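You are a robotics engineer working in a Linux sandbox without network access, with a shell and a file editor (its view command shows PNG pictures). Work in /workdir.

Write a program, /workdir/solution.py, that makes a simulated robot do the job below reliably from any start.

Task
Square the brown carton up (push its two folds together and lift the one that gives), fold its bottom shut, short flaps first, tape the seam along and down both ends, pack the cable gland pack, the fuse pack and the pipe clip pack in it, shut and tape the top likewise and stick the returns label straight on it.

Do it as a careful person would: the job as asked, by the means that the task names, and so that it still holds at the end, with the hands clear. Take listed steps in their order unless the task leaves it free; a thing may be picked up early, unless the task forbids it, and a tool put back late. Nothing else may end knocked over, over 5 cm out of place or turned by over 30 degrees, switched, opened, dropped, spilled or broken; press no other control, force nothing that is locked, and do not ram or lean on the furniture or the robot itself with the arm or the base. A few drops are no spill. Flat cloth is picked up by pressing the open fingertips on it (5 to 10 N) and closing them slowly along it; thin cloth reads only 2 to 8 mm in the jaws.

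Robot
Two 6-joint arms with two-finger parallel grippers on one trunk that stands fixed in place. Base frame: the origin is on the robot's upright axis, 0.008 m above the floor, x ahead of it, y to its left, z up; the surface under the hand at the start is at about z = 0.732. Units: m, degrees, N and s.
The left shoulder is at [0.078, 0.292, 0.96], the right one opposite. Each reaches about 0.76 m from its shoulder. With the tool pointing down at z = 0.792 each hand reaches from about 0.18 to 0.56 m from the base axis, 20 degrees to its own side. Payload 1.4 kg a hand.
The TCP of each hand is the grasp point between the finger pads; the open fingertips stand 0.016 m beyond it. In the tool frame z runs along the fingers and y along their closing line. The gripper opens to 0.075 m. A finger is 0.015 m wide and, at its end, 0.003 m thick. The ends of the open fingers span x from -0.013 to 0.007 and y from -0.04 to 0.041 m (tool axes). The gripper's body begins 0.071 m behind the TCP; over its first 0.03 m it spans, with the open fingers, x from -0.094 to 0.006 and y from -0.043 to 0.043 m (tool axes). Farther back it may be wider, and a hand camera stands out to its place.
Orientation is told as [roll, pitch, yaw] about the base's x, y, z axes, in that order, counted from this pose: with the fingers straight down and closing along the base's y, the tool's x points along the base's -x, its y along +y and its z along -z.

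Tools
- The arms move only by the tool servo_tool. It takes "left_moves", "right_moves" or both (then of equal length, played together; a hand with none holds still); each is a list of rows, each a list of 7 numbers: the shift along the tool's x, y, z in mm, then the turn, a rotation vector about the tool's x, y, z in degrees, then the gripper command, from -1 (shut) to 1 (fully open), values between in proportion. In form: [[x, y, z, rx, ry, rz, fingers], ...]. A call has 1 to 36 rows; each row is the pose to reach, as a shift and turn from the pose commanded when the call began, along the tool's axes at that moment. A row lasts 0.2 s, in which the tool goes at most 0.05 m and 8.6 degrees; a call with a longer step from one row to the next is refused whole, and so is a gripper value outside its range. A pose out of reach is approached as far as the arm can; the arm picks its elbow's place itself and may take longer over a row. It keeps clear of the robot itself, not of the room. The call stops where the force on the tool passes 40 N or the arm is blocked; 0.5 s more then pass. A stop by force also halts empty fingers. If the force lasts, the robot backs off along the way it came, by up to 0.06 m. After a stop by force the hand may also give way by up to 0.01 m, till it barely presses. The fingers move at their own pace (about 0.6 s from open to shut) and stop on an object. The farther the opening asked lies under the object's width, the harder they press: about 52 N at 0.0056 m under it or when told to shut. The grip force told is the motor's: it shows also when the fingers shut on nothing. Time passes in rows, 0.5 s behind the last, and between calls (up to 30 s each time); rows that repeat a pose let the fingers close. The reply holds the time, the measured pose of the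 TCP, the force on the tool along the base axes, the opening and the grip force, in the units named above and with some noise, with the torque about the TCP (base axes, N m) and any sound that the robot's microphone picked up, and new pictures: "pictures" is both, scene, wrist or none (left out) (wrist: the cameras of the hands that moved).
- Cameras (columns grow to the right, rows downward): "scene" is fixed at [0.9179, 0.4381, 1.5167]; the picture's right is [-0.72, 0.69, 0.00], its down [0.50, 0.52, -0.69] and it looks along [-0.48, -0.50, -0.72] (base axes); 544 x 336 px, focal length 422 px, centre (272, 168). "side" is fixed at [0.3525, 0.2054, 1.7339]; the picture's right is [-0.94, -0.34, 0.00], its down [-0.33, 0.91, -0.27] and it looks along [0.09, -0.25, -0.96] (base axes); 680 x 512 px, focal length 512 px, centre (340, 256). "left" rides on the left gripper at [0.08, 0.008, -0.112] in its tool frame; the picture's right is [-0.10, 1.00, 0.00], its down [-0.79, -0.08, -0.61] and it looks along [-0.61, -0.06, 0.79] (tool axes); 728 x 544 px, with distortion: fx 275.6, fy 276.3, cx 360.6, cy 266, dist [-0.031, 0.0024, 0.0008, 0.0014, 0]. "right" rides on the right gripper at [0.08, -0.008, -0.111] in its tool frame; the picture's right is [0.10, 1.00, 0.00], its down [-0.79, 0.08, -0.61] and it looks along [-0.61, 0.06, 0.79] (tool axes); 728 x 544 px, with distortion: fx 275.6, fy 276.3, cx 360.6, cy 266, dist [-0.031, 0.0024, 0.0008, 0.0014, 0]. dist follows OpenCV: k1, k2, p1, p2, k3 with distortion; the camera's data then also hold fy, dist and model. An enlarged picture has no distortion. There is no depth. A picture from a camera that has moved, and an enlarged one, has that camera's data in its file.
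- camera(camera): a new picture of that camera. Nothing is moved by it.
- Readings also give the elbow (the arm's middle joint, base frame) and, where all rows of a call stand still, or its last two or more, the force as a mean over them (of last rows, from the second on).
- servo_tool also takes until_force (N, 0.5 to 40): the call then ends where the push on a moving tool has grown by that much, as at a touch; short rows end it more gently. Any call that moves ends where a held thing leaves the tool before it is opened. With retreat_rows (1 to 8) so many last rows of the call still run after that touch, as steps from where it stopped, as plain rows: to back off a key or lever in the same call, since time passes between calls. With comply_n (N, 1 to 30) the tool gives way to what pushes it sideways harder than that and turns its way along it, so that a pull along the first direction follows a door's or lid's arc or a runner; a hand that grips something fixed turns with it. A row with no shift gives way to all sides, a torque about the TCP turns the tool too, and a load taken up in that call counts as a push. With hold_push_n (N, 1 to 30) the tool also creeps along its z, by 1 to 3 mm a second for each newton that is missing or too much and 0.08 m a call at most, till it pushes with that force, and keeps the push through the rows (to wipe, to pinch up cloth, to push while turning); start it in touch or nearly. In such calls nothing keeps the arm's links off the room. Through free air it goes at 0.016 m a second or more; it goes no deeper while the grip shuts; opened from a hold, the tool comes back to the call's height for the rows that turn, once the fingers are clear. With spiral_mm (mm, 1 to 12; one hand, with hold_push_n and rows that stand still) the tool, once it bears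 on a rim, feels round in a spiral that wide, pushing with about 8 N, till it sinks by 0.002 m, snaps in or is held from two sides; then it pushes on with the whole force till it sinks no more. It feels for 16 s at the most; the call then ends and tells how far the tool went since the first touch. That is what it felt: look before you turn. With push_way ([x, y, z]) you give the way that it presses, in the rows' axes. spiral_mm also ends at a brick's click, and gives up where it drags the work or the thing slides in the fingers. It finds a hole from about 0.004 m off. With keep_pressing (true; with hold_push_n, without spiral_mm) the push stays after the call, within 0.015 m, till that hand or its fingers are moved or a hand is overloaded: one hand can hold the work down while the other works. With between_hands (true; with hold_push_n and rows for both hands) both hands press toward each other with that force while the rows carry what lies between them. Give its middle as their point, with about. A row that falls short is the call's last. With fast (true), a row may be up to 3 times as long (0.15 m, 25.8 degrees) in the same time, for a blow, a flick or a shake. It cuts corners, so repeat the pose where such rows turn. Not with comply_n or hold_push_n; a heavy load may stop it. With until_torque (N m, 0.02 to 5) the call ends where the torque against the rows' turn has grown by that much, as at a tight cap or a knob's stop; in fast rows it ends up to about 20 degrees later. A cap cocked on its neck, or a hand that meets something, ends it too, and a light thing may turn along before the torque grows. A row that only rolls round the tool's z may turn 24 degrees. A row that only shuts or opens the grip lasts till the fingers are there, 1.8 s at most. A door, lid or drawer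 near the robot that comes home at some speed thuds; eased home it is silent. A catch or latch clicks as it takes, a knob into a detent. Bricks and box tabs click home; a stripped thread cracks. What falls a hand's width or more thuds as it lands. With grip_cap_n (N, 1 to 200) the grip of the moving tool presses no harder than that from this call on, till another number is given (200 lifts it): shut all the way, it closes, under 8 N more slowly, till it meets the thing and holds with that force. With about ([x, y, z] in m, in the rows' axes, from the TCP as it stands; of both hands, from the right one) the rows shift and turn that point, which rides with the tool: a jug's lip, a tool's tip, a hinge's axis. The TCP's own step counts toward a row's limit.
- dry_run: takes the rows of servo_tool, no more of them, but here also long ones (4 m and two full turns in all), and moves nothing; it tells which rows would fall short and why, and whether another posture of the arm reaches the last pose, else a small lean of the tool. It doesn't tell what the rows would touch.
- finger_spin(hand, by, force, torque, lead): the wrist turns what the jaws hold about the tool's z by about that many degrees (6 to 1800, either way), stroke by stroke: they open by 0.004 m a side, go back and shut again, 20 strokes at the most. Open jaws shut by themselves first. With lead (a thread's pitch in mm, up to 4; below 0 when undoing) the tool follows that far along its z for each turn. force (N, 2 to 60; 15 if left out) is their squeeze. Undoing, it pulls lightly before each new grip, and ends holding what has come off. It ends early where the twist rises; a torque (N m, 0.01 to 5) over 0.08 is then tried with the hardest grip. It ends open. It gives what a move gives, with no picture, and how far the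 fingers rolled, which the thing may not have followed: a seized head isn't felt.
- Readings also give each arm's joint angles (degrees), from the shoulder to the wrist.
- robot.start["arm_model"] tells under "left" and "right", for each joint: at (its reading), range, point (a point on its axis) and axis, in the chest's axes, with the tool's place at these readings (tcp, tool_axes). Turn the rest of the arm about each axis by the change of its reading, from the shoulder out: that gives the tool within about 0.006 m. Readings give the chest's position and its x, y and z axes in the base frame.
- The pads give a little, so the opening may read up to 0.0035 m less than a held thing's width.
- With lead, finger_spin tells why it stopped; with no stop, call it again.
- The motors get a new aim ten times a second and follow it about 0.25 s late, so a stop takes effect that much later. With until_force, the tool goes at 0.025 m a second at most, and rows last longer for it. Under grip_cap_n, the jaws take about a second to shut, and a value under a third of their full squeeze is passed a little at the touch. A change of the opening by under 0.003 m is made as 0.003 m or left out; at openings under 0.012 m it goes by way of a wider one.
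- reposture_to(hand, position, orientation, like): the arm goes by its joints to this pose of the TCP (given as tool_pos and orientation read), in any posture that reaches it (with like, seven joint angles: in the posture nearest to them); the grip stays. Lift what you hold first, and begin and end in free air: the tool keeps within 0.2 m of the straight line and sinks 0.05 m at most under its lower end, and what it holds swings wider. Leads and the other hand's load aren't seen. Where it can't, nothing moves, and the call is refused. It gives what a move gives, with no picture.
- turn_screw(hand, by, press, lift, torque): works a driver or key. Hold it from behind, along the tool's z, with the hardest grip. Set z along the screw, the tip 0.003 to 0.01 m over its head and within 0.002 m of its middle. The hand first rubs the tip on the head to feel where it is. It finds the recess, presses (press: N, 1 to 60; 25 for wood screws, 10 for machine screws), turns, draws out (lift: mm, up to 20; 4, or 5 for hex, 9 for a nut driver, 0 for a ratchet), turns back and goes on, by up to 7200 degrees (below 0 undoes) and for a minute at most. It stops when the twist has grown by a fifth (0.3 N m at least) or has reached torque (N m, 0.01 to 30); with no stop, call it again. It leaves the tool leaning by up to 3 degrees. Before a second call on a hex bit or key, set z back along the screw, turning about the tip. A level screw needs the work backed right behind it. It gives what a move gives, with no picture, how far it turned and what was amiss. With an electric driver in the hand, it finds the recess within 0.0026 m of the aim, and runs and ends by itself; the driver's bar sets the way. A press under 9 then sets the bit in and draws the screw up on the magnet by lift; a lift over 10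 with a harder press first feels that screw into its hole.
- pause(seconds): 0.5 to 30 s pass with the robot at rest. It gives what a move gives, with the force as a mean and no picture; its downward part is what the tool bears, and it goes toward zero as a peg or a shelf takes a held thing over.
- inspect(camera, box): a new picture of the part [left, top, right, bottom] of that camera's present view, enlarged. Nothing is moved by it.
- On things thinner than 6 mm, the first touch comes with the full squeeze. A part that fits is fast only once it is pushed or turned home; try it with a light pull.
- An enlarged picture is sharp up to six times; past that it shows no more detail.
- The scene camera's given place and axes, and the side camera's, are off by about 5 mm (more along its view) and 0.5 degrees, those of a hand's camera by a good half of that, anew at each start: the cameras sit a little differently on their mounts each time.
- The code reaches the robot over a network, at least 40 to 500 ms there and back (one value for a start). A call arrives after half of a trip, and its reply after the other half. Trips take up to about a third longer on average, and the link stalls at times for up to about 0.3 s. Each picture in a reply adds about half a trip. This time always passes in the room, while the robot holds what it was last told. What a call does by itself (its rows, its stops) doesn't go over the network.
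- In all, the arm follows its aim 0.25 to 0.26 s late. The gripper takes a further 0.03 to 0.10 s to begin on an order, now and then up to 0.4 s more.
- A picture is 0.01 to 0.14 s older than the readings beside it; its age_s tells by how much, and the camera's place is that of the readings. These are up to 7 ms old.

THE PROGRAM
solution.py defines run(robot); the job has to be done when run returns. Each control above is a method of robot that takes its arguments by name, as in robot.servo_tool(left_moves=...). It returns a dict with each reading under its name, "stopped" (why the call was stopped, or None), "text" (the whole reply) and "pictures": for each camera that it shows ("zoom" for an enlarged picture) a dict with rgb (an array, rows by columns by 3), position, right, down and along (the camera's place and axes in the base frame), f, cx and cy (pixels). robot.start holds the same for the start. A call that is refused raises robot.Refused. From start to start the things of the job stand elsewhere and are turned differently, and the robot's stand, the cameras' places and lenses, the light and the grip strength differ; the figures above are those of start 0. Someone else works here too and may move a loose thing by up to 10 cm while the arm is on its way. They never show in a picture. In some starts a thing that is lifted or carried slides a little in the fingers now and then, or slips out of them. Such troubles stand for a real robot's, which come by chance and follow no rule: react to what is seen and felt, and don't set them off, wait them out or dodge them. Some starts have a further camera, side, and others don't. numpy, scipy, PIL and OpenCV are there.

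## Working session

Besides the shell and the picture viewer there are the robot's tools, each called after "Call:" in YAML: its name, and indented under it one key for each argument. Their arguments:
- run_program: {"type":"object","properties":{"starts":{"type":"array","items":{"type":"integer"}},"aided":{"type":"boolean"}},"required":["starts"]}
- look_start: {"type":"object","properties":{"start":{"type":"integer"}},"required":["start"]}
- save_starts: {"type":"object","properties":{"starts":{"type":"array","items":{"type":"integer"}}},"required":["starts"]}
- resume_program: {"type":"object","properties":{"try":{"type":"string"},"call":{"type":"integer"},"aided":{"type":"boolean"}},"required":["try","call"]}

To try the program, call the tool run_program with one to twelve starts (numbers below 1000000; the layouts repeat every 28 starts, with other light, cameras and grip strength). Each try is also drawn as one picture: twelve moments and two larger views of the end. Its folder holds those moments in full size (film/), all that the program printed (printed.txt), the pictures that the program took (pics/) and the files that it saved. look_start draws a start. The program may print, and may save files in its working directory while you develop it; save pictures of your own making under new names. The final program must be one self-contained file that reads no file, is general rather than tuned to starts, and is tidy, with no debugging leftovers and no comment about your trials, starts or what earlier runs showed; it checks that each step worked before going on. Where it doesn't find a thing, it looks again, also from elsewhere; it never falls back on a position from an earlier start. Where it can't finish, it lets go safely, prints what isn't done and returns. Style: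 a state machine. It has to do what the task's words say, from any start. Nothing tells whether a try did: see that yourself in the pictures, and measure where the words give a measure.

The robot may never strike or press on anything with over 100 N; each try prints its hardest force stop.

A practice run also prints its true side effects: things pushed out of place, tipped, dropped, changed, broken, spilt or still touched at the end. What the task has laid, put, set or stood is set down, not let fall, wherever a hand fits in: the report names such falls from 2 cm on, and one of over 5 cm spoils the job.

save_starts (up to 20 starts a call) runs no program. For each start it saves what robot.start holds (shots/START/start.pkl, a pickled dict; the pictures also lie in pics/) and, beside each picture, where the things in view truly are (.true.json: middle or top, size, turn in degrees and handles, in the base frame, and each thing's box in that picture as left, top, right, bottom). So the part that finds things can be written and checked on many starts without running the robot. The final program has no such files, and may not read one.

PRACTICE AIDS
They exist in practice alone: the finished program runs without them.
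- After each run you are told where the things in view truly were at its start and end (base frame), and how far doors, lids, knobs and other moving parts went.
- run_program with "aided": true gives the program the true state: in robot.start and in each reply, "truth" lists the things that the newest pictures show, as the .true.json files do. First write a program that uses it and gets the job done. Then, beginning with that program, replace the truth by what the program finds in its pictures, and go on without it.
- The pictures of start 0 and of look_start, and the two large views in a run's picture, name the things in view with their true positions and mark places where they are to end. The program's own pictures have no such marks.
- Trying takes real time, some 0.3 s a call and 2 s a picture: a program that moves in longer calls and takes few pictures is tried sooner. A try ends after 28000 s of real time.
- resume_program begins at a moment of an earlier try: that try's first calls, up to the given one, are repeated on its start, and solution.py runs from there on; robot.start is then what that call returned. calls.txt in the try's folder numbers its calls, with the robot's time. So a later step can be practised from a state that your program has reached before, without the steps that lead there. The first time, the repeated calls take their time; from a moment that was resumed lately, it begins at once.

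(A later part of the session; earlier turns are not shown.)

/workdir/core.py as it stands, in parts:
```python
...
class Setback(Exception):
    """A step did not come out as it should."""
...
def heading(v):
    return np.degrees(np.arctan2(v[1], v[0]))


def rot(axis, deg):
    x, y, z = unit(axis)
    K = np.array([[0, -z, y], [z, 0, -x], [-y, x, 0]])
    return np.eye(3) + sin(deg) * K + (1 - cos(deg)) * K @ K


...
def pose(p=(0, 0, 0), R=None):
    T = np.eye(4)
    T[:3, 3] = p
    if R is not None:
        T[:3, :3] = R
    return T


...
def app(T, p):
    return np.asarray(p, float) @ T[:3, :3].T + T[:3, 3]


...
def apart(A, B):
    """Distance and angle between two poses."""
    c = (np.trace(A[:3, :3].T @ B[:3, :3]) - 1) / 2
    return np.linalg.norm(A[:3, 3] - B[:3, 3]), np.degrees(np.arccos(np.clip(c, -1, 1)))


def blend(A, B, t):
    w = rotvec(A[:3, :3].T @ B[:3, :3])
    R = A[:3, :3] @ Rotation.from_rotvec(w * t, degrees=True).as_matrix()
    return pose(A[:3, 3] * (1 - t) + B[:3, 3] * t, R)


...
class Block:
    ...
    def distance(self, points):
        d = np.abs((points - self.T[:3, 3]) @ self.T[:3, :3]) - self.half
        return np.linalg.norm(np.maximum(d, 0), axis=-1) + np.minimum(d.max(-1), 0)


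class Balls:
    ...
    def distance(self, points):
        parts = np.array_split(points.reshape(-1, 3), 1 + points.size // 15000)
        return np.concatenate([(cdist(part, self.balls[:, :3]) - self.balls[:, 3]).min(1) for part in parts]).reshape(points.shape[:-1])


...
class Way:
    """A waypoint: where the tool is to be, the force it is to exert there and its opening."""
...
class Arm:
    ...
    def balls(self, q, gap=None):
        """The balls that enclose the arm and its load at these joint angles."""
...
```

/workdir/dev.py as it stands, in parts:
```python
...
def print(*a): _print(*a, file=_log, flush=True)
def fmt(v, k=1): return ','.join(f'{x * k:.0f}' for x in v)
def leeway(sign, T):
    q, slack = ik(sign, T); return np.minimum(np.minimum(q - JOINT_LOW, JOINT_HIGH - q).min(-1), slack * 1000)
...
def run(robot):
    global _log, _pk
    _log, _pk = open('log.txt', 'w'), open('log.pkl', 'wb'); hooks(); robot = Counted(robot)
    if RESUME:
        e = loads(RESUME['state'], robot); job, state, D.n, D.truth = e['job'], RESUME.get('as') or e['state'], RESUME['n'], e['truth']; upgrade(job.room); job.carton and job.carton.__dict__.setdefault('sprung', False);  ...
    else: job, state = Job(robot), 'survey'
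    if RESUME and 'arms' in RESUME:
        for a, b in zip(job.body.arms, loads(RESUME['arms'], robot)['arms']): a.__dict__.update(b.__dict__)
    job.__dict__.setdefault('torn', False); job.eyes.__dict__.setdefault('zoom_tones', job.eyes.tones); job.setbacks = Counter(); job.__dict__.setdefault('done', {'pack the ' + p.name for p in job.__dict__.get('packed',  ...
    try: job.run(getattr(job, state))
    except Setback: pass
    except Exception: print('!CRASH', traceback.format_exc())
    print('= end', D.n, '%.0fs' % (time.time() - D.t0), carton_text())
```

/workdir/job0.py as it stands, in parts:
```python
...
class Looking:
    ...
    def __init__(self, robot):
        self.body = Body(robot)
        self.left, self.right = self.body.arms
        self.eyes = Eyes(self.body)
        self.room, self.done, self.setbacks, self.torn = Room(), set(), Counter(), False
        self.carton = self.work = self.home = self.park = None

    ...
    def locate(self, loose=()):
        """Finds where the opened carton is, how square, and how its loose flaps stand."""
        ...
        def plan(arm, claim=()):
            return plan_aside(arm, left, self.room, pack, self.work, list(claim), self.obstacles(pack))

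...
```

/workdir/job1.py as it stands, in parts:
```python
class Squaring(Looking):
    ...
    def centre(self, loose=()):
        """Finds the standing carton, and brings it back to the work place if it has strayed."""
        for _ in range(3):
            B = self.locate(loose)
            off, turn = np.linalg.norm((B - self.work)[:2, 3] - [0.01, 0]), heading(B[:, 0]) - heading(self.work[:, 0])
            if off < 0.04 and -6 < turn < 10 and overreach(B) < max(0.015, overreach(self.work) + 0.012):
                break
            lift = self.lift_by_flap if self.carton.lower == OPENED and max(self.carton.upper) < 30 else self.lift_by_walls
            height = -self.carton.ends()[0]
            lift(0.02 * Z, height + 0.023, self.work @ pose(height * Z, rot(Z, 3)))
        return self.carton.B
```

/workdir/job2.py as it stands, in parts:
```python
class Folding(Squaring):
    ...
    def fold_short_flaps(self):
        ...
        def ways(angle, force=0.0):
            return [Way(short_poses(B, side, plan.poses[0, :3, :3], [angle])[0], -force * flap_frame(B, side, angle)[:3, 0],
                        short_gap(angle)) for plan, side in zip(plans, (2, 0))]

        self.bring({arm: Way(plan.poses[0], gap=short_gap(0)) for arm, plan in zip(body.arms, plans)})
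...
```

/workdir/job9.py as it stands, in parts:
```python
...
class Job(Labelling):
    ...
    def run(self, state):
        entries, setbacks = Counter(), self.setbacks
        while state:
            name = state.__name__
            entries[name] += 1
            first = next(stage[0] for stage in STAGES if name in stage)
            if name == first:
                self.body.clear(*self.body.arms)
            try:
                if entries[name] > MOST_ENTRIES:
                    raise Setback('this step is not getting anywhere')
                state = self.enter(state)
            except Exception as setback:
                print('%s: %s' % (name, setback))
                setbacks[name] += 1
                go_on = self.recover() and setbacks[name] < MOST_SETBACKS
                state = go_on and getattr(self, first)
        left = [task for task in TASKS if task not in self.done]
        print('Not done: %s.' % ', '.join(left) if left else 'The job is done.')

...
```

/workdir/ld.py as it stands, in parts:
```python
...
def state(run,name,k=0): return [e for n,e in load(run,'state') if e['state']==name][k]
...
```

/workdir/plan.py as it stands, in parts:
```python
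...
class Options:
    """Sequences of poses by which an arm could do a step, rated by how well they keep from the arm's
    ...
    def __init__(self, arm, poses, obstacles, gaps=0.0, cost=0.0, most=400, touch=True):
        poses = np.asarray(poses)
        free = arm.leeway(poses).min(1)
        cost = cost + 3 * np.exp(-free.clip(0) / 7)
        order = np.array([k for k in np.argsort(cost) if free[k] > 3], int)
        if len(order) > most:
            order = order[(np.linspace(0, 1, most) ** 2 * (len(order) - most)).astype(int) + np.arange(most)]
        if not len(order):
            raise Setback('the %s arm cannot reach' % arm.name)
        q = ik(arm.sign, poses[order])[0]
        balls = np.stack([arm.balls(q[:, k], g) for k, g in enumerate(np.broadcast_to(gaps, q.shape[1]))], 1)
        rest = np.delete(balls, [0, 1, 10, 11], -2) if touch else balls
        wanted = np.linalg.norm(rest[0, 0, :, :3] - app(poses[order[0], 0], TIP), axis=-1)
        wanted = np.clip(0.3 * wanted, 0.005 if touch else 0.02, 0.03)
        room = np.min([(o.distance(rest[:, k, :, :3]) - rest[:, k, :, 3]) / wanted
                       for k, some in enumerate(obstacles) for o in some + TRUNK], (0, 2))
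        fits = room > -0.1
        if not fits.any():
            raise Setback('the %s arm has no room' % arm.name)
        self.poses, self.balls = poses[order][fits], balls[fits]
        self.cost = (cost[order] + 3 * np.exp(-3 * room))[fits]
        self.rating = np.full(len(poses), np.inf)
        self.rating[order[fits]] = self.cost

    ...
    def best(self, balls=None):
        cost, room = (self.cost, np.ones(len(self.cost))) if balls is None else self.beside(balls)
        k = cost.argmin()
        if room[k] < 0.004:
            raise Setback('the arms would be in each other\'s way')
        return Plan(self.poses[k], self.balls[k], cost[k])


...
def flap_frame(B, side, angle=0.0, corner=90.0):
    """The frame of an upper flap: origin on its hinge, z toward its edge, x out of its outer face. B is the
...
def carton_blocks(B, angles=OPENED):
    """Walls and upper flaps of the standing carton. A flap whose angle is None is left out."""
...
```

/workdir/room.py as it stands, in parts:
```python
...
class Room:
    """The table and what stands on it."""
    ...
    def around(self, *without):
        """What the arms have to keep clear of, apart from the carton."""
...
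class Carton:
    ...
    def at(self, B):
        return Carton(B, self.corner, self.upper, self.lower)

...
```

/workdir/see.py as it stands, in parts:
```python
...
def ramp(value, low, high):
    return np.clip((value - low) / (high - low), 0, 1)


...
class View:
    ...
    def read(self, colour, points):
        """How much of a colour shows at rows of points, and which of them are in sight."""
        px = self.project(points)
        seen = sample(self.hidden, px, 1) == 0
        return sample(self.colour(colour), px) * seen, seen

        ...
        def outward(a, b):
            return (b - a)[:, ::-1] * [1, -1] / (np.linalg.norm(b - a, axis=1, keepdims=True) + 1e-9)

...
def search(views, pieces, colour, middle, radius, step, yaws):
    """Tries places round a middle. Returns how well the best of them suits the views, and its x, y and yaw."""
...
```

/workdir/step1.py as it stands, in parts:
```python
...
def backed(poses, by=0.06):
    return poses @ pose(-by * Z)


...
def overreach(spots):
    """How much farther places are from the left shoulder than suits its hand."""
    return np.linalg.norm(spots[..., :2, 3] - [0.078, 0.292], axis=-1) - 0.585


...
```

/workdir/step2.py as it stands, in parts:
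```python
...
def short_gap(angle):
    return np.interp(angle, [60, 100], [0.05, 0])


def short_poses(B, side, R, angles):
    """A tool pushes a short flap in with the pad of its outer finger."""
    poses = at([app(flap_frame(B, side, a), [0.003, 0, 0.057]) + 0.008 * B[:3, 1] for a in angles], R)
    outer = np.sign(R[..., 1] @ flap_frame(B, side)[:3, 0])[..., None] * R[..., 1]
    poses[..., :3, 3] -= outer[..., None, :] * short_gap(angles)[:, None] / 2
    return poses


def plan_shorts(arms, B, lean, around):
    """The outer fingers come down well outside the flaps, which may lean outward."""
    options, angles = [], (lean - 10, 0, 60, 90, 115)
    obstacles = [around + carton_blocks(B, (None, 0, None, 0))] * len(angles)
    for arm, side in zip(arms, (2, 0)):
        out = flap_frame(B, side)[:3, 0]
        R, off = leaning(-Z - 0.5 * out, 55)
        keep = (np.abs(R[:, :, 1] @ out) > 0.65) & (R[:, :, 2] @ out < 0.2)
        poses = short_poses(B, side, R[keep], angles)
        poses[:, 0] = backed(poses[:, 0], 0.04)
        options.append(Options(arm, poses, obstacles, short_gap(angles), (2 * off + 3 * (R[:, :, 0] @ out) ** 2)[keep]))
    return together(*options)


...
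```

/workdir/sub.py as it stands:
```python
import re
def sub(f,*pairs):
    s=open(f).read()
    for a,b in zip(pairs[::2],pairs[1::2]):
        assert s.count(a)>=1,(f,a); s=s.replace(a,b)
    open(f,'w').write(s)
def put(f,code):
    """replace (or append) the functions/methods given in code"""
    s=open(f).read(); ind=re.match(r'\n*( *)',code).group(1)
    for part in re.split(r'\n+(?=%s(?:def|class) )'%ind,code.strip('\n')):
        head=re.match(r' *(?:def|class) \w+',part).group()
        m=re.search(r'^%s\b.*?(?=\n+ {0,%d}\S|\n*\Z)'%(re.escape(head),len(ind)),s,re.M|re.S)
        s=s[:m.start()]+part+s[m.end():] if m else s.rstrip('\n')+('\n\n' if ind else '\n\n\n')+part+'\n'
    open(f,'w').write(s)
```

```bash
cd /workdir && cp step2.py old/step2_187.py && cp job2.py old/job2_187.py && python3 - <<'E'
from sub import *
sub('step2.py',
'''def short_poses(B, side, R, angles):
    """A tool pushes a short flap in with the pad of its outer finger."""
    poses = at([app(flap_frame(B, side, a), [0.003, 0, 0.057]) + 0.008 * B[:3, 1] for a in angles], R)
    outer = np.sign(R[..., 1] @ flap_frame(B, side)[:3, 0])[..., None] * R[..., 1]
    poses[..., :3, 3] -= outer[..., None, :] * short_gap(angles)[:, None] / 2
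    return poses
''','''def on_short_flap(B, side, R, angle):
    """A tool pushes a short flap in with the pad of its outer finger."""
    T = at(app(flap_frame(B, side, angle), [0.003, 0, 0.057]) + 0.008 * B[:3, 1], R)[..., 0, :, :]
    T[..., :3, 3] -= np.sign(R[..., 1] @ flap_frame(B, side)[:3, 0])[..., None] * R[..., 1] * short_gap(angle) / 2
    return T
''',
'''    """The outer fingers come down well outside the flaps, which may lean outward."""
''','''    """The outer fingers come down well outside the flaps, which may lean outward. As the hands sink between the long
    flaps, they can straighten up."""
''',
'''        poses = short_poses(B, side, R[keep], angles)
        poses[:, 0] = backed(poses[:, 0], 0.04)
        options.append(Options(arm, poses, obstacles, short_gap(angles), (2 * off + 3 * (R[:, :, 0] @ out) ** 2)[keep]))
''','''        poses = np.concatenate([np.stack([on_short_flap(B, side, rot(B[:3, 0], arm.sign * rise * ramp(angle, 0, 115)) @ R[keep], angle)
                                          for angle in angles], 1) for rise in rises])
        poses[:, 0] = backed(poses[:, 0], 0.04)
        cost = np.add.outer(rises / 40, (2 * off + 3 * (R[:, :, 0] @ out) ** 2)[keep])
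        options.append(Options(arm, poses, obstacles, short_gap(angles), cost.ravel()))
''',
"    options, angles = [], (lean - 10, 0, 60, 90, 115)\n","    options, angles, rises = [], (lean - 10, 0, 60, 90, 115), np.arange(0, 25, 6)\n")
sub('job2.py',
'''            return [Way(short_poses(B, side, plan.poses[0, :3, :3], [angle])[0], -force * flap_frame(B, side, angle)[:3, 0],
                        short_gap(angle)) for plan, side in zip(plans, (2, 0))]
''','''            return [Way(on_short_flap(B, side, blend(plan.poses[0], plan.poses[-1], ramp(angle, 0, 115))[:3, :3], angle),
                        -force * flap_frame(B, side, angle)[:3, 0], short_gap(angle)) for plan, side in zip(plans, (2, 0))]
''')
E
grep -n "short_poses" step*.py job*.py; cat > q.py <<'E'
exec(open('ld.py').read())
st=state('187_start503','fold_short_flaps'); j=st['job']
for z in (0.867,0.795):
  for x,y,yaw in ((0.42,-0.11,-46),(0.44,-0.09,-46),(0.48,-0.09,-44),(0.52,-0.082,-41),(0.525,-0.067,-39),(0.541,-0.057,-32)):
    B=pose((x,y,z),rot(Z,yaw))
    try: p=plan_shorts(j.body.arms,B,0,j.room.around())
    except Setback as e: print(x,e); continue
    for a,pl in zip(j.body.arms,p):
        d=min((b.distance(pl.balls[...,:3])-pl.balls[...,3]).min() for b in carton_blocks(B,(None,0,None,0)))
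        print(z,x,a.name[0],'axes',[fmt(B[:3,:3].T@pl.poses[0,:3,k],10) for k in range(3)],'rise %.0f'%apart(pl.poses[0],pl.poses[-1])[1],'cost %.1f room %.0f'%(pl.cost,1000*d),'lee',fmt(a.leeway(pl.poses)))
E
python3 q.py
```

```text
0.867 0.42 l axes ['1,9,-4', '8,1,5', '5,-3,-8'] rise 0 cost 1.2 room 8 lee 32,34,34,34,34
0.867 0.42 r axes ['2,-5,-9', '-8,-6,1', '-5,7,-5'] rise 24 cost 3.3 room 9 lee 10,26,28,25,22
0.867 0.44 l axes ['1,9,-4', '8,1,5', '5,-3,-8'] rise 0 cost 1.2 room 8 lee 27,30,30,31,31
0.867 0.44 r axes ['2,-5,-9', '-8,-6,1', '-5,7,-5'] rise 24 cost 3.1 room 9 lee 14,29,29,24,20
0.867 0.48 l axes ['-1,9,-5', '8,3,4', '5,-4,-8'] rise 0 cost 1.6 room 11 lee 38,41,42,42,42
0.867 0.48 r axes ['-3,-7,-6', '-10,2,2', '-0,6,-8'] rise 18 cost 3.4 room 4 lee 33,40,34,32,29
0.867 0.52 l axes ['-2,7,-7', '8,5,4', '6,-5,-6'] rise 12 cost 2.5 room 7 lee 50,54,52,52,51
0.867 0.52 r axes ['-1,-8,-6', '-10,1,0', '0,6,-8'] rise 12 cost 3.5 room 3 lee 19,22,35,32,26
0.867 0.525 l axes ['-0,9,-3', '8,2,5', '6,-3,-8'] rise 0 cost 2.1 room 7 lee 37,38,38,39,39
0.867 0.525 r axes ['-1,-6,-8', '-10,1,1', '-0,8,-6'] rise 6 cost 4.4 room -1 lee 44,43,57,59,60
0.867 0.541 l axes ['1,9,-3', '8,1,5', '6,-3,-8'] rise 0 cost 2.4 room 8 lee 36,38,37,38,38
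0.867 0.541 r axes ['3,-6,-8', '-10,-2,-1', '-1,8,-6'] rise 6 cost 5.8 room -2 lee 8,12,46,42,37
0.795 0.42 l axes ['-1,9,-5', '8,4,4', '5,-3,-8'] rise 0 cost 1.0 room 10 lee 45,48,48,49,49
0.795 0.42 r axes ['2,-5,-9', '-8,-6,1', '-5,7,-5'] rise 24 cost 2.7 room 9 lee 25,29,39,39,35
0.795 0.44 l axes ['-3,-8,-6', '-8,5,-3', '6,3,-8'] rise 6 cost 1.6 room 12 lee 58,60,60,59,58
0.795 0.44 r axes ['-0,-6,-8', '-9,-4,3', '-5,7,-5'] rise 24 cost 2.8 room 7 lee 27,30,39,37,31
0.795 0.48 l axes ['1,9,-4', '8,1,5', '5,-4,-8'] rise 0 cost 1.5 room 8 lee 24,27,27,28,28
0.795 0.48 r axes ['2,-5,-9', '-8,-5,1', '-5,7,-5'] rise 24 cost 3.1 room 6 lee 23,30,37,30,23
0.795 0.52 l axes ['-1,9,-5', '9,3,4', '5,-4,-8'] rise 0 cost 1.7 room 11 lee 35,38,38,39,39
0.795 0.52 r axes ['-1,-8,-6', '-10,0,2', '-2,6,-8'] rise 12 cost 3.8 room 2 lee 14,19,35,27,18
0.795 0.525 l axes ['-0,9,-3', '8,2,5', '6,-3,-8'] rise 0 cost 2.5 room 7 lee 37,38,38,39,39
0.795 0.525 r axes ['-1,-8,-6', '-10,1,0', '0,6,-8'] rise 12 cost 3.3 room 3 lee 44,42,50,47,38
0.795 0.541 l axes ['-1,9,-5', '8,4,4', '6,-3,-8'] rise 0 cost 1.6 room 10 lee 50,52,51,52,53
0.795 0.541 r axes ['-0,-6,-8', '-10,-1,1', '-1,8,-6'] rise 12 cost 4.6 room -1 lee 24,25,47,37,26
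```

```bash
cd /workdir && cat > sf.py <<'E'
import sys,glob,re
for r in sys.argv[1:]:
  for f in sorted(glob.glob('runs/%s_*/log.txt'%r)):
    L=open(f).read().split('\n= '); o=[]
    for s in L:
        if s.split()[1:2]==['fold_short_flaps']:
            rows=[l for l in s.split('\n') if 'fold_short_flaps l' in l]
            if len(rows)<5: continue
            y=[int(m.group(1)) for l in rows for m in [re.search(r' y(-?\d+) t',l)] if m]; p=re.search(r'@(\d+)',rows[0])
            l=rows[min(13,len(rows)-1)]; e=re.findall(r' e (\S+) F (\S+)',l)
            a=[max([int(x) for x in re.findall(k+r'[bt]f=(-?\d+)',re.sub(r'\w+f=90\b','',' '.join(rows)))] or [0]) for k in 'lr']
            o.append('x%s dy%+d l %s r %s F %s max %d,%d'%(p and p.group(1),y[-1]-y[0] if y else 99,e[0][0],e[1][0],e[1][1],*a))
    print(f.split('start')[1][:3],' || '.join(o))
E
python3 sf.py 185 187; sed -i 's/short_gap(angles), cost.ravel()))/short_gap(angles), cost.ravel(), 2500))/' step2.py; time python3 q.py | grep " r "
```

```text
486 x499 dy-1 l 4,-4,9 r -2,0,-1 F 3,-1,-4 max 121,115
490 x451 dy+0 l -0,-1,1 r -3,3,1 F 2,-1,-4 max 115,114 || x456 dy+0 l -2,-1,-1 r 3,2,4 F 0,-1,-3 max 116,113
491 x412 dy-1 l -1,0,1 r -1,1,-1 F 2,-2,-3 max 112,113 || x420 dy+0 l -0,-0,0 r 2,2,2 F 0,-2,-2 max 112,113
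492 x436 dy-1 l -0,-1,0 r -2,1,-2 F 2,-2,-3 max 114,117 || x444 dy+1 l -1,-0,0 r -1,3,-1 F 2,-2,-2 max 116,113
493 x448 dy+1 l -0,1,-2 r -2,0,-1 F 2,-1,-3 max 116,114 || x464 dy-1 l 3,-3,3 r -1,2,1 F 2,-1,-3 max 113,110
494 x436 dy+0 l 1,0,1 r -4,2,-2 F 2,-2,-3 max 114,115 || x448 dy+0 l -2,1,-1 r 3,3,3 F 0,-1,-3 max 119,113
495 x430 dy+0 l 0,0,2 r -3,1,-0 F 2,-2,-3 max 116,115 || x434 dy+1 l -1,-0,0 r 3,2,4 F 0,-1,-3 max 117,113
496 x448 dy-1 l 2,-2,4 r -4,1,-4 F 2,-2,-2 max 118,114 || x446 dy+0 l -1,-1,2 r 3,3,4 F 0,-1,-3 max 116,113
497 x444 dy-1 l 2,1,1 r -4,2,-1 F 2,-2,-2 max 113,115 || x448 dy+1 l -2,0,0 r -1,3,-2 F 2,-1,-2 max 117,113
498 x436 dy+0 l 2,-1,3 r -4,1,-2 F 3,-1,-3 max 116,115 || x439 dy+0 l -3,2,-4 r 3,2,1 F -0,-1,-3 max 121,113
499 x435 dy+0 l 0,-1,4 r -3,1,-0 F 2,-2,-2 max 116,115 || x438 dy+0 l -3,1,-3 r -1,2,1 F 2,-1,-3 max 120,113
500 
501 x442 dy+0 l -1,1,1 r -4,1,-1 F 2,-2,-2 max 116,114 || x448 dy+0 l -1,-0,0 r 2,2,2 F 0,-1,-2 max 116,112
502 x428 dy-1 l 4,-2,4 r -3,1,-3 F 2,-2,-2 max 112,116 || x426 dy+0 l -0,-1,0 r 4,4,2 F 1,-1,-3 max 116,113
503 x520 dy+11 l 10,-4,8 r 18,4,29 F 2,2,-10 max 82,68
504 x436 dy-1 l 2,-1,3 r -4,2,-1 F 1,-2,-2 max 113,115 || x440 dy+0 l -1,1,-1 r 3,2,3 F 1,-1,-2 max 119,113
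0.867 0.42 r axes ['3,-6,-8', '-8,-5,0', '-4,6,-6'] rise 18 cost 3.1 room 7 lee 17,29,31,29,27
0.867 0.44 r axes ['2,-5,-9', '-8,-6,1', '-5,7,-5'] rise 24 cost 3.1 room 9 lee 14,29,29,24,20
0.867 0.48 r axes ['-3,-7,-6', '-10,2,2', '-0,6,-8'] rise 18 cost 3.4 room 4 lee 33,40,34,32,29
0.867 0.52 r axes ['-1,-8,-6', '-10,1,0', '0,6,-8'] rise 12 cost 3.5 room 3 lee 19,22,35,32,26
0.867 0.525 r axes ['-1,-6,-8', '-10,1,1', '-0,8,-6'] rise 6 cost 4.4 room -1 lee 44,43,57,59,60
0.867 0.541 r axes ['3,-6,-8', '-10,-2,-1', '-1,8,-6'] rise 6 cost 5.8 room -2 lee 8,12,46,42,37
0.795 0.42 r axes ['2,-5,-9', '-8,-6,1', '-5,7,-5'] rise 24 cost 2.7 room 9 lee 25,29,39,39,35
0.795 0.44 r axes ['2,-5,-9', '-8,-6,1', '-5,7,-5'] rise 24 cost 2.7 room 9 lee 29,30,39,39,33
0.795 0.48 r axes ['2,-5,-9', '-8,-5,1', '-5,7,-5'] rise 24 cost 3.1 room 6 lee 23,30,37,30,23
0.795 0.52 r axes ['-1,-8,-6', '-10,0,2', '-2,6,-8'] rise 12 cost 3.8 room 2 lee 14,19,35,27,18
0.795 0.525 r axes ['-1,-8,-6', '-10,1,0', '0,6,-8'] rise 12 cost 3.3 room 3 lee 44,42,50,47,38
0.795 0.541 r axes ['-0,-6,-8', '-10,-1,1', '-1,8,-6'] rise 12 cost 4.6 room -1 lee 24,25,47,37,26
real	0m8.873s
user	0m8.690s
sys	0m0.353s
```

```bash
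cd /workdir && sed -i 's/(2 \* off + 3 \* (R\[:, :, 0\] @ out) \*\* 2)\[keep\]/(5 * off + 5 * (R[:, :, 0] @ out) ** 2)[keep]/' step2.py; python3 q.py
```

```text
0.867 0.42 l axes ['1,9,-4', '8,1,5', '5,-3,-8'] rise 0 cost 1.5 room 8 lee 32,34,34,34,34
0.867 0.42 r axes ['3,-6,-8', '-8,-5,0', '-4,6,-6'] rise 18 cost 4.0 room 7 lee 17,29,31,29,27
0.867 0.44 l axes ['1,9,-4', '8,1,5', '5,-3,-8'] rise 0 cost 1.6 room 8 lee 27,30,30,31,31
0.867 0.44 r axes ['3,-6,-8', '-8,-5,0', '-4,6,-6'] rise 18 cost 3.9 room 7 lee 18,30,31,28,25
0.867 0.48 l axes ['-1,9,-5', '8,3,4', '5,-4,-8'] rise 0 cost 1.6 room 11 lee 38,41,42,42,42
0.867 0.48 r axes ['-1,-8,-6', '-10,-1,2', '-2,6,-8'] rise 12 cost 4.6 room 1 lee 17,26,30,30,29
0.867 0.52 l axes ['-1,9,-5', '9,3,4', '5,-4,-8'] rise 0 cost 2.8 room 11 lee 35,38,38,39,39
0.867 0.52 r axes ['-1,-8,-6', '-10,1,0', '0,6,-8'] rise 12 cost 4.5 room 3 lee 19,22,35,32,26
0.867 0.525 l axes ['-0,9,-3', '8,2,5', '6,-3,-8'] rise 0 cost 2.7 room 7 lee 37,38,38,39,39
0.867 0.525 r axes ['-1,-8,-6', '-10,1,0', '0,6,-8'] rise 12 cost 5.0 room 3 lee 10,13,26,23,17
0.867 0.541 l axes ['1,9,-3', '8,1,5', '6,-3,-8'] rise 0 cost 2.6 room 8 lee 36,38,37,38,38
0.867 0.541 r axes ['3,-6,-8', '-10,-2,-1', '-1,8,-6'] rise 6 cost 7.1 room -2 lee 8,12,46,42,37
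0.795 0.42 l axes ['-1,9,-5', '8,4,4', '5,-3,-8'] rise 0 cost 1.2 room 10 lee 45,48,48,49,49
0.795 0.42 r axes ['2,-5,-9', '-8,-6,1', '-5,7,-5'] rise 24 cost 3.8 room 9 lee 25,29,39,39,35
0.795 0.44 l axes ['-1,9,-5', '8,4,4', '5,-3,-8'] rise 0 cost 1.2 room 10 lee 41,44,44,45,45
0.795 0.44 r axes ['2,-5,-9', '-8,-6,1', '-5,7,-5'] rise 24 cost 3.7 room 9 lee 29,30,39,39,33
0.795 0.48 l axes ['-1,9,-5', '8,3,4', '5,-4,-8'] rise 0 cost 1.3 room 11 lee 38,41,42,42,42
0.795 0.48 r axes ['2,-5,-9', '-8,-5,1', '-5,7,-5'] rise 24 cost 4.2 room 6 lee 23,30,37,30,23
0.795 0.52 l axes ['-1,9,-5', '9,3,4', '5,-4,-8'] rise 0 cost 2.0 room 11 lee 35,38,38,39,39
0.795 0.52 r axes ['-1,-8,-6', '-10,0,2', '-2,6,-8'] rise 12 cost 4.6 room 2 lee 14,19,35,27,18
0.795 0.525 l axes ['-0,9,-3', '8,2,5', '6,-3,-8'] rise 0 cost 2.4 room 7 lee 37,38,38,39,39
0.795 0.525 r axes ['1,-8,-6', '-10,-2,0', '-1,6,-8'] rise 12 cost 4.6 room 1 lee 19,23,38,27,16
0.795 0.541 l axes ['1,9,-3', '8,1,5', '6,-3,-8'] rise 0 cost 1.8 room 8 lee 36,38,37,38,38
0.795 0.541 r axes ['-0,-6,-8', '-10,-1,1', '-1,8,-6'] rise 6 cost 5.8 room -2 lee 24,25,55,53,46
```

```bash
cd /workdir && sed -i 's/(5 \* off + 5 \* (R\[:, :, 0\] @ out) \*\* 2)\[keep\]/(2 * off + 3 * (R[:, :, 0] @ out) ** 2 + 2 * (R[:, 2, 2] > -0.7))[keep]/' step2.py; python3 q.py; sed -n '/^def plan_shorts/,/^Stride/p' step2.py
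```

```text
0.867 0.42 l axes ['-1,9,-5', '8,4,4', '5,-3,-8'] rise 0 cost 1.5 room 10 lee 44,48,48,49,49
0.867 0.42 r axes ['-3,-7,-6', '-10,2,2', '-0,6,-8'] rise 18 cost 3.3 room 4 lee 39,46,42,41,39
0.867 0.44 l axes ['-1,9,-5', '8,4,4', '5,-3,-8'] rise 0 cost 1.5 room 10 lee 41,44,44,45,45
0.867 0.44 r axes ['-3,-7,-6', '-10,2,2', '-0,6,-8'] rise 18 cost 3.3 room 4 lee 38,45,40,38,36
0.867 0.48 l axes ['-1,9,-5', '8,3,4', '5,-4,-8'] rise 0 cost 1.6 room 11 lee 38,41,42,42,42
0.867 0.48 r axes ['-3,-7,-6', '-10,2,2', '-0,6,-8'] rise 18 cost 3.4 room 4 lee 33,40,34,32,29
0.867 0.52 l axes ['-1,9,-5', '9,3,4', '5,-4,-8'] rise 0 cost 2.5 room 11 lee 35,38,38,39,39
0.867 0.52 r axes ['-1,-8,-6', '-10,1,0', '0,6,-8'] rise 12 cost 3.5 room 3 lee 19,22,35,32,26
0.867 0.525 l axes ['-0,9,-3', '8,2,5', '6,-3,-8'] rise 0 cost 2.5 room 7 lee 37,38,38,39,39
0.867 0.525 r axes ['-1,-8,-6', '-10,1,0', '0,6,-8'] rise 12 cost 4.0 room 3 lee 10,13,26,23,17
0.867 0.541 l axes ['1,9,-3', '8,1,5', '6,-3,-8'] rise 0 cost 2.4 room 8 lee 36,38,37,38,38
0.867 0.541 r axes ['3,-6,-8', '-10,-2,-1', '-1,8,-6'] rise 6 cost 7.8 room -2 lee 8,12,46,42,37
0.795 0.42 l axes ['1,9,-4', '8,1,5', '5,-3,-8'] rise 0 cost 1.5 room 8 lee 32,34,34,34,34
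0.795 0.42 r axes ['4,-7,-6', '-8,-5,0', '-4,5,-8'] rise 12 cost 3.0 room 4 lee 26,36,41,41,40
0.795 0.44 l axes ['1,9,-4', '8,1,5', '5,-3,-8'] rise 0 cost 1.5 room 8 lee 27,30,30,31,31
0.795 0.44 r axes ['4,-7,-6', '-8,-5,0', '-4,5,-8'] rise 12 cost 3.0 room 4 lee 26,36,39,39,37
0.795 0.48 l axes ['-1,9,-5', '8,3,4', '5,-4,-8'] rise 0 cost 1.4 room 11 lee 38,41,42,42,42
0.795 0.48 r axes ['-3,-8,-4', '-9,2,2', '-1,5,-9'] rise 6 cost 3.4 room 3 lee 16,25,35,38,40
0.795 0.52 l axes ['-1,9,-5', '9,3,4', '5,-4,-8'] rise 0 cost 1.7 room 11 lee 35,38,38,39,39
0.795 0.52 r axes ['-1,-8,-6', '-10,0,2', '-2,6,-8'] rise 12 cost 3.8 room 2 lee 14,19,35,27,18
0.795 0.525 l axes ['-0,9,-3', '8,2,5', '6,-3,-8'] rise 0 cost 2.5 room 7 lee 37,38,38,39,39
0.795 0.525 r axes ['-1,-8,-6', '-10,1,0', '0,6,-8'] rise 12 cost 3.3 room 3 lee 44,42,50,47,38
0.795 0.541 l axes ['-1,9,-5', '8,4,4', '6,-3,-8'] rise 0 cost 2.3 room 10 lee 50,52,51,52,53
0.795 0.541 r axes ['-2,-7,-6', '-10,2,0', '1,6,-8'] rise 12 cost 4.2 room 1 lee 19,16,33,27,18
def plan_shorts(arms, B, lean, around):
    """The outer fingers come down well outside the flaps, which may lean outward. As the hands sink between the long
    flaps, they can straighten up."""
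    options, angles, rises = [], (lean - 10, 0, 60, 90, 115), np.arange(0, 25, 6)
    obstacles = [around + carton_blocks(B, (None, 0, None, 0))] * len(angles)
    for arm, side in zip(arms, (2, 0)):
        out = flap_frame(B, side)[:3, 0]
        R, off = leaning(-Z - 0.5 * out, 55)
        keep = (np.abs(R[:, :, 1] @ out) > 0.65) & (R[:, :, 2] @ out < 0.2)
        poses = np.concatenate([np.stack([on_short_flap(B, side, rot(B[:3, 0], arm.sign * rise * ramp(angle, 0, 115)) @ R[keep], angle)
                                          for angle in angles], 1) for rise in rises])
        poses[:, 0] = backed(poses[:, 0], 0.04)
        cost = np.add.outer(rises / 40, (2 * off + 3 * (R[:, :, 0] @ out) ** 2 + 2 * (R[:, 2, 2] > -0.7))[keep])
        options.append(Options(arm, poses, obstacles, short_gap(angles), cost.ravel(), 2500))
    return together(*options)


Stride = namedtuple('Stride', 'angle gap inward up')
```

```bash
cd /workdir && grep -n "centre(" job*.py; grep -n "class Setback" -A3 core.py; cat job3.py job5.py
```

```text
job1.py:199:    def centre(self, loose=()):
job2.py:8:        body, B = self.body, self.centre((0, 2))
job2.py:35:        body, (left, right), B, around = self.body, self.body.arms, self.centre((1, 3)), self.room.around()
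job3.py:20:        self.centre((1, 3))
job4.py:30:        self.centre()
23:class Setback(Exception):
24-    """A step did not come out as it should."""
25-
26-


class Taping(Folding):
    """Taping the seam of whichever end is up."""

    def turn_gun(self):
        """The wrist cannot take the gun in the working hold as it lies, so it is first laid down turned."""
        gun = self.room.gun
        self.park = self.fetch(self.right, gun, lambda: plan_park(self.right, self.room, self.work))
        self.home = gun.T if self.home is None else self.home
        self.put(self.right, gun, self.park)
        return self.fold_short_flaps

    def take_gun(self):
        gun, holds = self.room.gun, Holds(WORKING_HOLD[None], WORKING_HOLD[None], 0)

        def planner():
            return plan_carry(self.right, gun, holds, gun.T[None], self.obstacles(gun))

        self.centre((1, 3))
        try:
            planner()
        except Setback:
            self.turn_gun()
        self.fetch(self.right, gun, planner)
        return self.cover

    def cover(self):
        """The left hand shuts both long flaps and stays on them."""
        body, arm, gun, B = self.body, self.left, self.room.gun, self.locate((1, 3))
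        R = plan_cover(arm, B, self.room.around(), gun_balls(self.right, gun, B, [(SEAM[2], ON_TOP, -35)])[:1]).poses[0, :3, :3]
        body.travel(arm, shifted(covering(B, R, 45).T, 0.05 * Z), self.obstacles(), OPEN)
        if self.moved():
            return self.cover
        body.go(arm, covering(B, R, 40), speed=0.08)
        body.settle(arm, tries=1)
        force = 0
        for angle in (52, 60, 68, 76, 84, 90):
            body.go(arm, covering(B, R, angle, force + 2.5), speed=0.06, rest=1)
            force = min(20, arm.resistance(-Z))
        body.go(arm, covering(B, R, 90, 24), speed=0.06, rest=1)
        if not -0.035 < arm.error()[2] < 0.004:
            raise Setback('the long flaps do not shut')
        self.carton.upper = SHUT
        self.glimpse()
        return self.start_tape

    def roll(self, stations, pitch, force=0.0, toward=None):
        """Leads the roller through stations (x, z) of the carton's frame, pressing toward a direction of that frame.
        If the left hand is on the carton it pushes against that. Returns whether tape was heard to come off the roll."""
        B, (left, right), heard = self.carton.B, self.body.arms, ''
        normals = [] if toward is None else [B[:3, :3] @ toward]
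        push = force * sum(normals, 0 * Z)
        brace = Way(left.goal, [*(-0.7 * push[:2]), left.force[2]]) if left.force.any() else None
        for x, z in stations:
            right.correct(normals)
            self.body.move(brace, Way(gun_at(B, x, z, pitch) @ self.room.gun.held, push), speed=0.03)
            heard += self.body.heard
            if right.gap < 0.01:
                self.check_hold(right, self.room.gun)
            if np.linalg.norm(right.error()) > 0.025:
                raise Setback('the roller is off the seam')
        self.torn |= 'snap' in heard
        return 'rip' in heard

    def stick(self, stations, pitch, toward):
        """Rolls the tape on. Where none comes off the roll, the gun is swung a little to either side and pressed harder."""
        gun, missed, ahead = self.room.gun, 0, unit(np.subtract(stations[1], stations[0]))

        def swing(station, angle):
            eased = self.roll([station], pitch, 0, toward)
            gun.held = gun.held @ pose(R=rot(Y, angle))
            gun.burden(self.right, gun.held)
            return self.roll([station], pitch, 0, toward) or eased

        for station in stations:
            for angle, lead, force in RUBS:
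                if angle and swing(station, angle) or self.roll([station + lead * ahead], pitch, force, toward):
                    missed = 0
                    break
            else:
                missed += 1
            if missed > 1:
                raise Setback('the tape does not stick')

    def start_tape(self):
        """Tapes up the right end and as far along the seam as the left hand leaves room. The roller tells if the carton gives way."""
        self.body.travel(self.right, gun_at(self.carton.B, 0.16, LEG[0], -35) @ self.room.gun.held, self.obstacles())
        self.check_hold(self.right, self.room.gun)
        foot, self.torn = LEG[0] - 0.003, False
        self.roll([(0.14, foot), (0.134, foot)], -35)
        self.stick([(ON_WALL, z) for z in (foot, *LEG[1:])], -35, -X)
        self.roll([(ON_WALL, 0.043)], -35, 3, -X)
        self.carton.B = self.carton.B @ pose(min(0, self.right.error() @ self.carton.B[:3, 0] + 0.004) * X)
        self.roll([(ON_WALL, 0.05)], -35, 1.5, -X)
        self.roll([(0.128, 0.06), (0.127, 0.069), (0.118, 0.072), (0.102, 0.069)], -35)
        self.stick([(x, ON_TOP) for x in SEAM[:3]], -35, -Z)
        self.withdraw(self.left)
        return self.finish_tape

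    def finish_tape(self):
        """Tapes the rest of the seam and down the left end, and draws the gun away until the tape parts."""
        body, (left, right), gun, B = self.body, self.body.arms, self.room.gun, self.locate()
        self.stick([(x, ON_TOP) for x in SEAM[3:]], -18, -Z)
        self.roll([(-0.103, ON_TOP)], -18, 3, -Z)
        self.roll([(-0.108, ON_TOP)], -18, 1.5, -Z)
        self.roll([(-0.114, 0.07)], -12)
        self.roll([(-0.126, 0.069)], -4)
        self.roll([(-0.133, 0.06), (-0.133, 0.042)], 5)
        steady, force = plan_steady(body.arms, gun, B, self.room.around(), 0.008 * self.setbacks['finish_tape'])
        body.travel(left, backed(steady, 0.03), self.obstacles(), 0)
        body.go(left, [steady, Way(steady, -force / 2 * Z), Way(steady, -force * Z)], speed=0.04)
        begun = self.roll([(-ON_WALL, LEG[2])], 5, 2, X)
        self.stick([(-ON_WALL, z) for z in LEG[1 if begun else 2::-1]], 5, X)
        self.roll([(-ON_WALL, LEG[0]), (-0.135, LEG[0])], 5)
        self.withdraw(left)
        self.roll([(-0.15, LEG[0])], 5)
        body.go(right, plan_cut(right, gun, B, self.obstacles(), left).poses[-1], speed=0.04)
        if 'snap' not in body.heard:
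            raise Setback('the tape has not parted')
        if self.torn and self.setbacks['finish_tape'] < 2:
            raise Setback('the tape has torn on the way')
        self.done.add('tape the ' + self.carton.upper_end())
        return self.park_gun

    def park_gun(self):
        if self.room.gun.held is not None:
            self.put(self.right, self.room.gun, self.park)
        return self.return_gun if self.carton.upper_end() == 'top' else self.turn_over

    def return_gun(self):
        gun = self.room.gun
        self.put(self.right, gun, self.fetch(self.right, gun, lambda: plan_return(self.right, gun, self.home, self.obstacles(gun))))
        distance, angle = apart(*(T @ pose(gun.middle) for T in (gun.T, self.home)))
        if distance > 0.04 or angle > 25:
            return self.return_gun
        self.done.add('put the tape gun back')
        return self.take_label


class Labelling(Packing):
    """Sticking the label on the shut top."""

    def take_label(self):
        body, arm, room, label = self.body, self.left, self.room, self.room.label
        if label.held is not None:
            return self.lay_label
        self.rest(self.right, self.obstacles())
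        if self.shows_white(self.locate() @ LABEL_PLACE):
            return self.press_label
        held = plan_label(arm, room, self.carton, 0.018 + 0.004 * self.setbacks['take_label'])
        body.travel(arm, label_way(room, self.carton)[0] @ held, self.obstacles(), LABEL_GAP)
        seen = self.aim_at(arm, label)
        if seen is None:
            return self.take_label
        poses = seen @ inv(label.T) @ label_way(room, self.carton) @ held
        body.travel(arm, poses[0], self.obstacles(), LABEL_GAP)
        body.settle(arm)
        body.go(arm, poses[1], speed=0.04)
        body.settle(arm, tries=1)
        body.grip(arm, 0, 20)
        body.go(arm, poses[2], speed=0.04)
        arm.carry(balls=[(*(d * poses[2, 2, :3] + 0.016 * Z), 0.035) for d in (-0.03, -0.07)])
        body.clear(arm)
        if self.shows_white(label.T, [self.eyes.view(arm.name)]):
            arm.carry()
            raise Setback('the label has stayed on its feeder')
        label.held = held
        return self.lay_label

    def shows_white(self, T, views=None):
        """Whether the label is seen to lie in this pose."""
        points = app(T, grid((-0.03, -0.02), (0.03, 0.05), 0.005, LABEL_HEIGHT))
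        white, seen = np.sum([view.read('white', points) for view in views or self.glances(points[6, 6], 0.15)], (0, 2, 3))
        return white > 0.3 * seen

    def lay_label(self):
        body, arm, room = self.body, self.left, self.room
        body.travel(arm, label_way(room, self.carton)[3] @ room.label.held, self.obstacles())
        if self.moved():
            return self.lay_label
        poses = label_way(room, self.carton) @ room.label.held
        body.go(arm, poses[3], speed=0.06)
        body.settle(arm)
        body.go(arm, list(poses[4:]), speed=0.04)
        return self.press_label

    def press_label(self):
        """The right fingertip presses each third of the label on, and holds it while the left hand comes off the glue."""
        body, (left, right), label = self.body, self.body.arms, self.room.label
        spots = plan_press(right, self.carton, self.room.around(), left)
        body.travel(right, spots[0, 0], self.obstacles(), 0)
        for k, (above, on) in enumerate(spots):
            body.go(right, [above, on, Way(on, -7 * Z)], speed=0.04, rest=3)
            if k == 1 and label.held is not None:
                body.go(right, Way(on, -13 * Z))
                label.held = None
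                left.carry()
                body.grip(left, 0.012)
                body.go(left, shifted(left.goal, -0.05 * self.carton.B[:3, 0]), speed=0.025)
                self.withdraw(left)
            body.go(right, [on, above], speed=0.06)
        self.withdraw(right)
        return self.check_label

    def check_label(self):
        T = self.locate() @ LABEL_PLACE
        self.look_at(self.right, self.carton.B[:3, 3], (0.33, 0.38), 0.9)
        share, seen = self.room.label.refine(self.glances(self.carton.B[:3, 3], 0.2), T[2, 3], spot_of(T))
        self.rest(self.right, self.obstacles())
        if share < 0.4:
            raise Setback('the label is not to be seen on the carton')
        if apart(seen, T)[1] < 6:
            self.done.add('stick the label on straight')
```

```bash
cd /workdir && python3 - <<'E'
from sub import *
sub('core.py','''    """A step did not come out as it should."""
''','''    """A step did not come out as it should."""


class Cramped(Setback):
    """An arm cannot do a step where things are now."""
''')
sub('plan.py',"raise Setback('the %s arm cannot reach'","raise Cramped('the %s arm cannot reach'",
"raise Setback('the %s arm has no room'","raise Cramped('the %s arm has no room'",
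"raise Setback('the arms would","raise Cramped('the arms would")
sub('job0.py',"        self.room, self.done, self.setbacks, self.torn = Room(), set(), Counter(), False\n",
"        self.room, self.done, self.setbacks = Room(), set(), Counter()\n        self.torn = self.cramped = False\n")
sub('job9.py',"                setbacks[name] += 1\n","                setbacks[name] += 1\n                self.cramped = isinstance(setback, Cramped)\n")
sub('job1.py','''        """Finds the standing carton, and brings it back to the work place if it has strayed."""
        for _ in range(3):
            B = self.locate(loose)
            off, turn = np.linalg.norm((B - self.work)[:2, 3] - [0.01, 0]), heading(B[:, 0]) - heading(self.work[:, 0])
            if off < 0.04 and -6 < turn < 10 and overreach(B) < max(0.015, overreach(self.work) + 0.012):
                break
''','''        """Finds the standing carton, and brings it back to the work place if it has strayed. Once an arm has lacked room,
        a little of that is enough."""
        for play in (0.35 if self.cramped else 1, 1, 1):
            B, self.cramped = self.locate(loose), False
            off, turn = (B - self.work)[:2, 3] / play, (heading(B[:, 0]) - heading(self.work[:, 0])) / play
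            if np.hypot(off[0] - 0.01, off[1]) < 0.04 and -6 < turn < 10 and overreach(B) < max(0.015, overreach(self.work) + 0.012):
                break
''')
sub('dev.py',"job.__dict__.setdefault('torn', False);","job.__dict__.setdefault('torn', False); job.__dict__.setdefault('cramped', False);")
E
python3 mk.py 187_start503 fold_short_flaps#0
```

```text
resume 187_start503 269
```

Call:
resume_program:
  try: "187_start503"
  call: 269
  aided: true

```text
start 503: the program ran to its end; ended at 1031 s after 535 calls; force stops 0; side effects: none; picture: runs/188_start503/film.png
truly, at the start (base frame, m): brown carton middle [0.542, -0.238, 0.745], turned -95.0 degrees; cable gland pack middle [0.532, -0.008, 0.763], turned -179.0 degrees; brown carton inside top [0.498, -0.233, 0.822], turned -95.0 degrees; fuse pack middle [0.696, 0.016, 0.753], turned 58.0 degrees; pipe clip pack middle [0.721, 0.153, 0.762], turned 104.0 degrees; returns label middle [0.78, -0.043, 0.818], turned -106.0 degrees; brown carton front bottom flap middle [0.454, -0.229, 0.745], turned to 0.0 degrees (shut 90.0, open 0.0); brown carton left bottom flap middle [0.461, -0.194, 0.752], turned to 0.0 degrees (shut 90.0, open 0.0); brown carton back bottom flap middle [0.439, -0.378, 0.754], turned to 0.0 degrees (shut 90.0, open 0.0); brown carton left wall middle [0.545, -0.203, 0.752], turned to 2.0 degrees (shut 90.0, open 0.0); brown carton back wall middle [0.528, -0.387, 0.754], turned to 178.0 degrees (shut 90.0, open 0.0); brown carton left top flap middle [0.63, -0.211, 0.752], turned to 0.0 degrees (shut 90.0, open 0.0); brown carton front top flap middle [0.631, -0.246, 0.745], turned to 0.0 degrees (shut 90.0, open 0.0); brown carton back top flap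 middle [0.616, -0.395, 0.754], turned to 0.0 degrees (shut 90.0, open 0.0)
truly, at the end (base frame, m): brown carton middle [0.574, -0.035, 0.796], turned -40.0 degrees; cable gland pack middle [0.593, -0.096, 0.771], turned 136.0 degrees; brown carton inside top [0.525, -0.094, 0.751], turned -40.0 degrees; fuse pack middle [0.598, 0.217, 0.753], turned -14.0 degrees; pipe clip pack middle [0.55, -0.155, 0.77], turned 140.0 degrees; returns label middle [0.78, -0.043, 0.818], turned -106.0 degrees; brown carton back top flap middle [0.481, -0.157, 0.885], turned to 0.1 degrees (shut 90.0, open 0.0); brown carton back wall middle [0.48, -0.158, 0.796], turned to 92.6 degrees (shut 90.0, open 0.0); brown carton left top flap middle [0.441, -0.025, 0.881], turned to 0.9 degrees (shut 90.0, open 0.0); blue tape gun middle [0.437, -0.49, 0.772], turned 55.0 degrees; brown carton right top flap middle [0.613, -0.168, 0.881], turned to 0.2 degrees (shut 90.0, open 0.0); brown carton left wall middle [0.441, -0.025, 0.796], turned to 87.4 degrees (shut 90.0, open 0.0); brown carton back bottom flap middle [0.505, -0.128, 0.745], turned to 90.1 degrees (shut 90.0, open 0.0); brown carton front top flap middle [0.574, -0.035, 0.885], turned to -1.4 degrees (shut 90.0, open 0.0); brown carton right wall middle [0.613, -0.168, 0.796], turned to 87.4 degrees (shut 90.0, open 0.0); brown carton left bottom flap middle [0.471, -0.048, 0.749], turned to 89.8 degrees (shut 90.0, open 0.0)
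truly, parts that move: brown carton front bottom flap turns from 90 (shut) to 0 (open) degrees: 0 at the start, -5 to 90.3 on the way, 90.1 at the end; brown carton left bottom flap turns from 90 (shut) to 0 (open) degrees: 0 at the start, 0 to 112.2 on the way, 89.8 at the end; brown carton back bottom flap turns from 90 (shut) to 0 (open) degrees: 0 at the start, -7.7 to 90.3 on the way, 90.1 at the end; brown carton left wall turns from 90 (shut) to 0 (open) degrees: 2 at the start, 2 to 135 on the way, 87.4 at the end; brown carton back wall turns from 90 (shut) to 0 (open) degrees: 178 at the start, 45 to 178 on the way, 92.6 at the end; brown carton left top flap turns from 90 (shut) to 0 (open) degrees: 0 at the start, 0 to 0.9 on the way, 0.9 at the end; brown carton front top flap turns from 90 (shut) to 0 (open) degrees: 0 at the start, -9 to 6.6 on the way, -1.4 at the end; brown carton back top flap turns from 90 (shut) to 0 (open) degrees: 0 at the start, -2.6 to 5.9 on the way, 0.1 at the end
```

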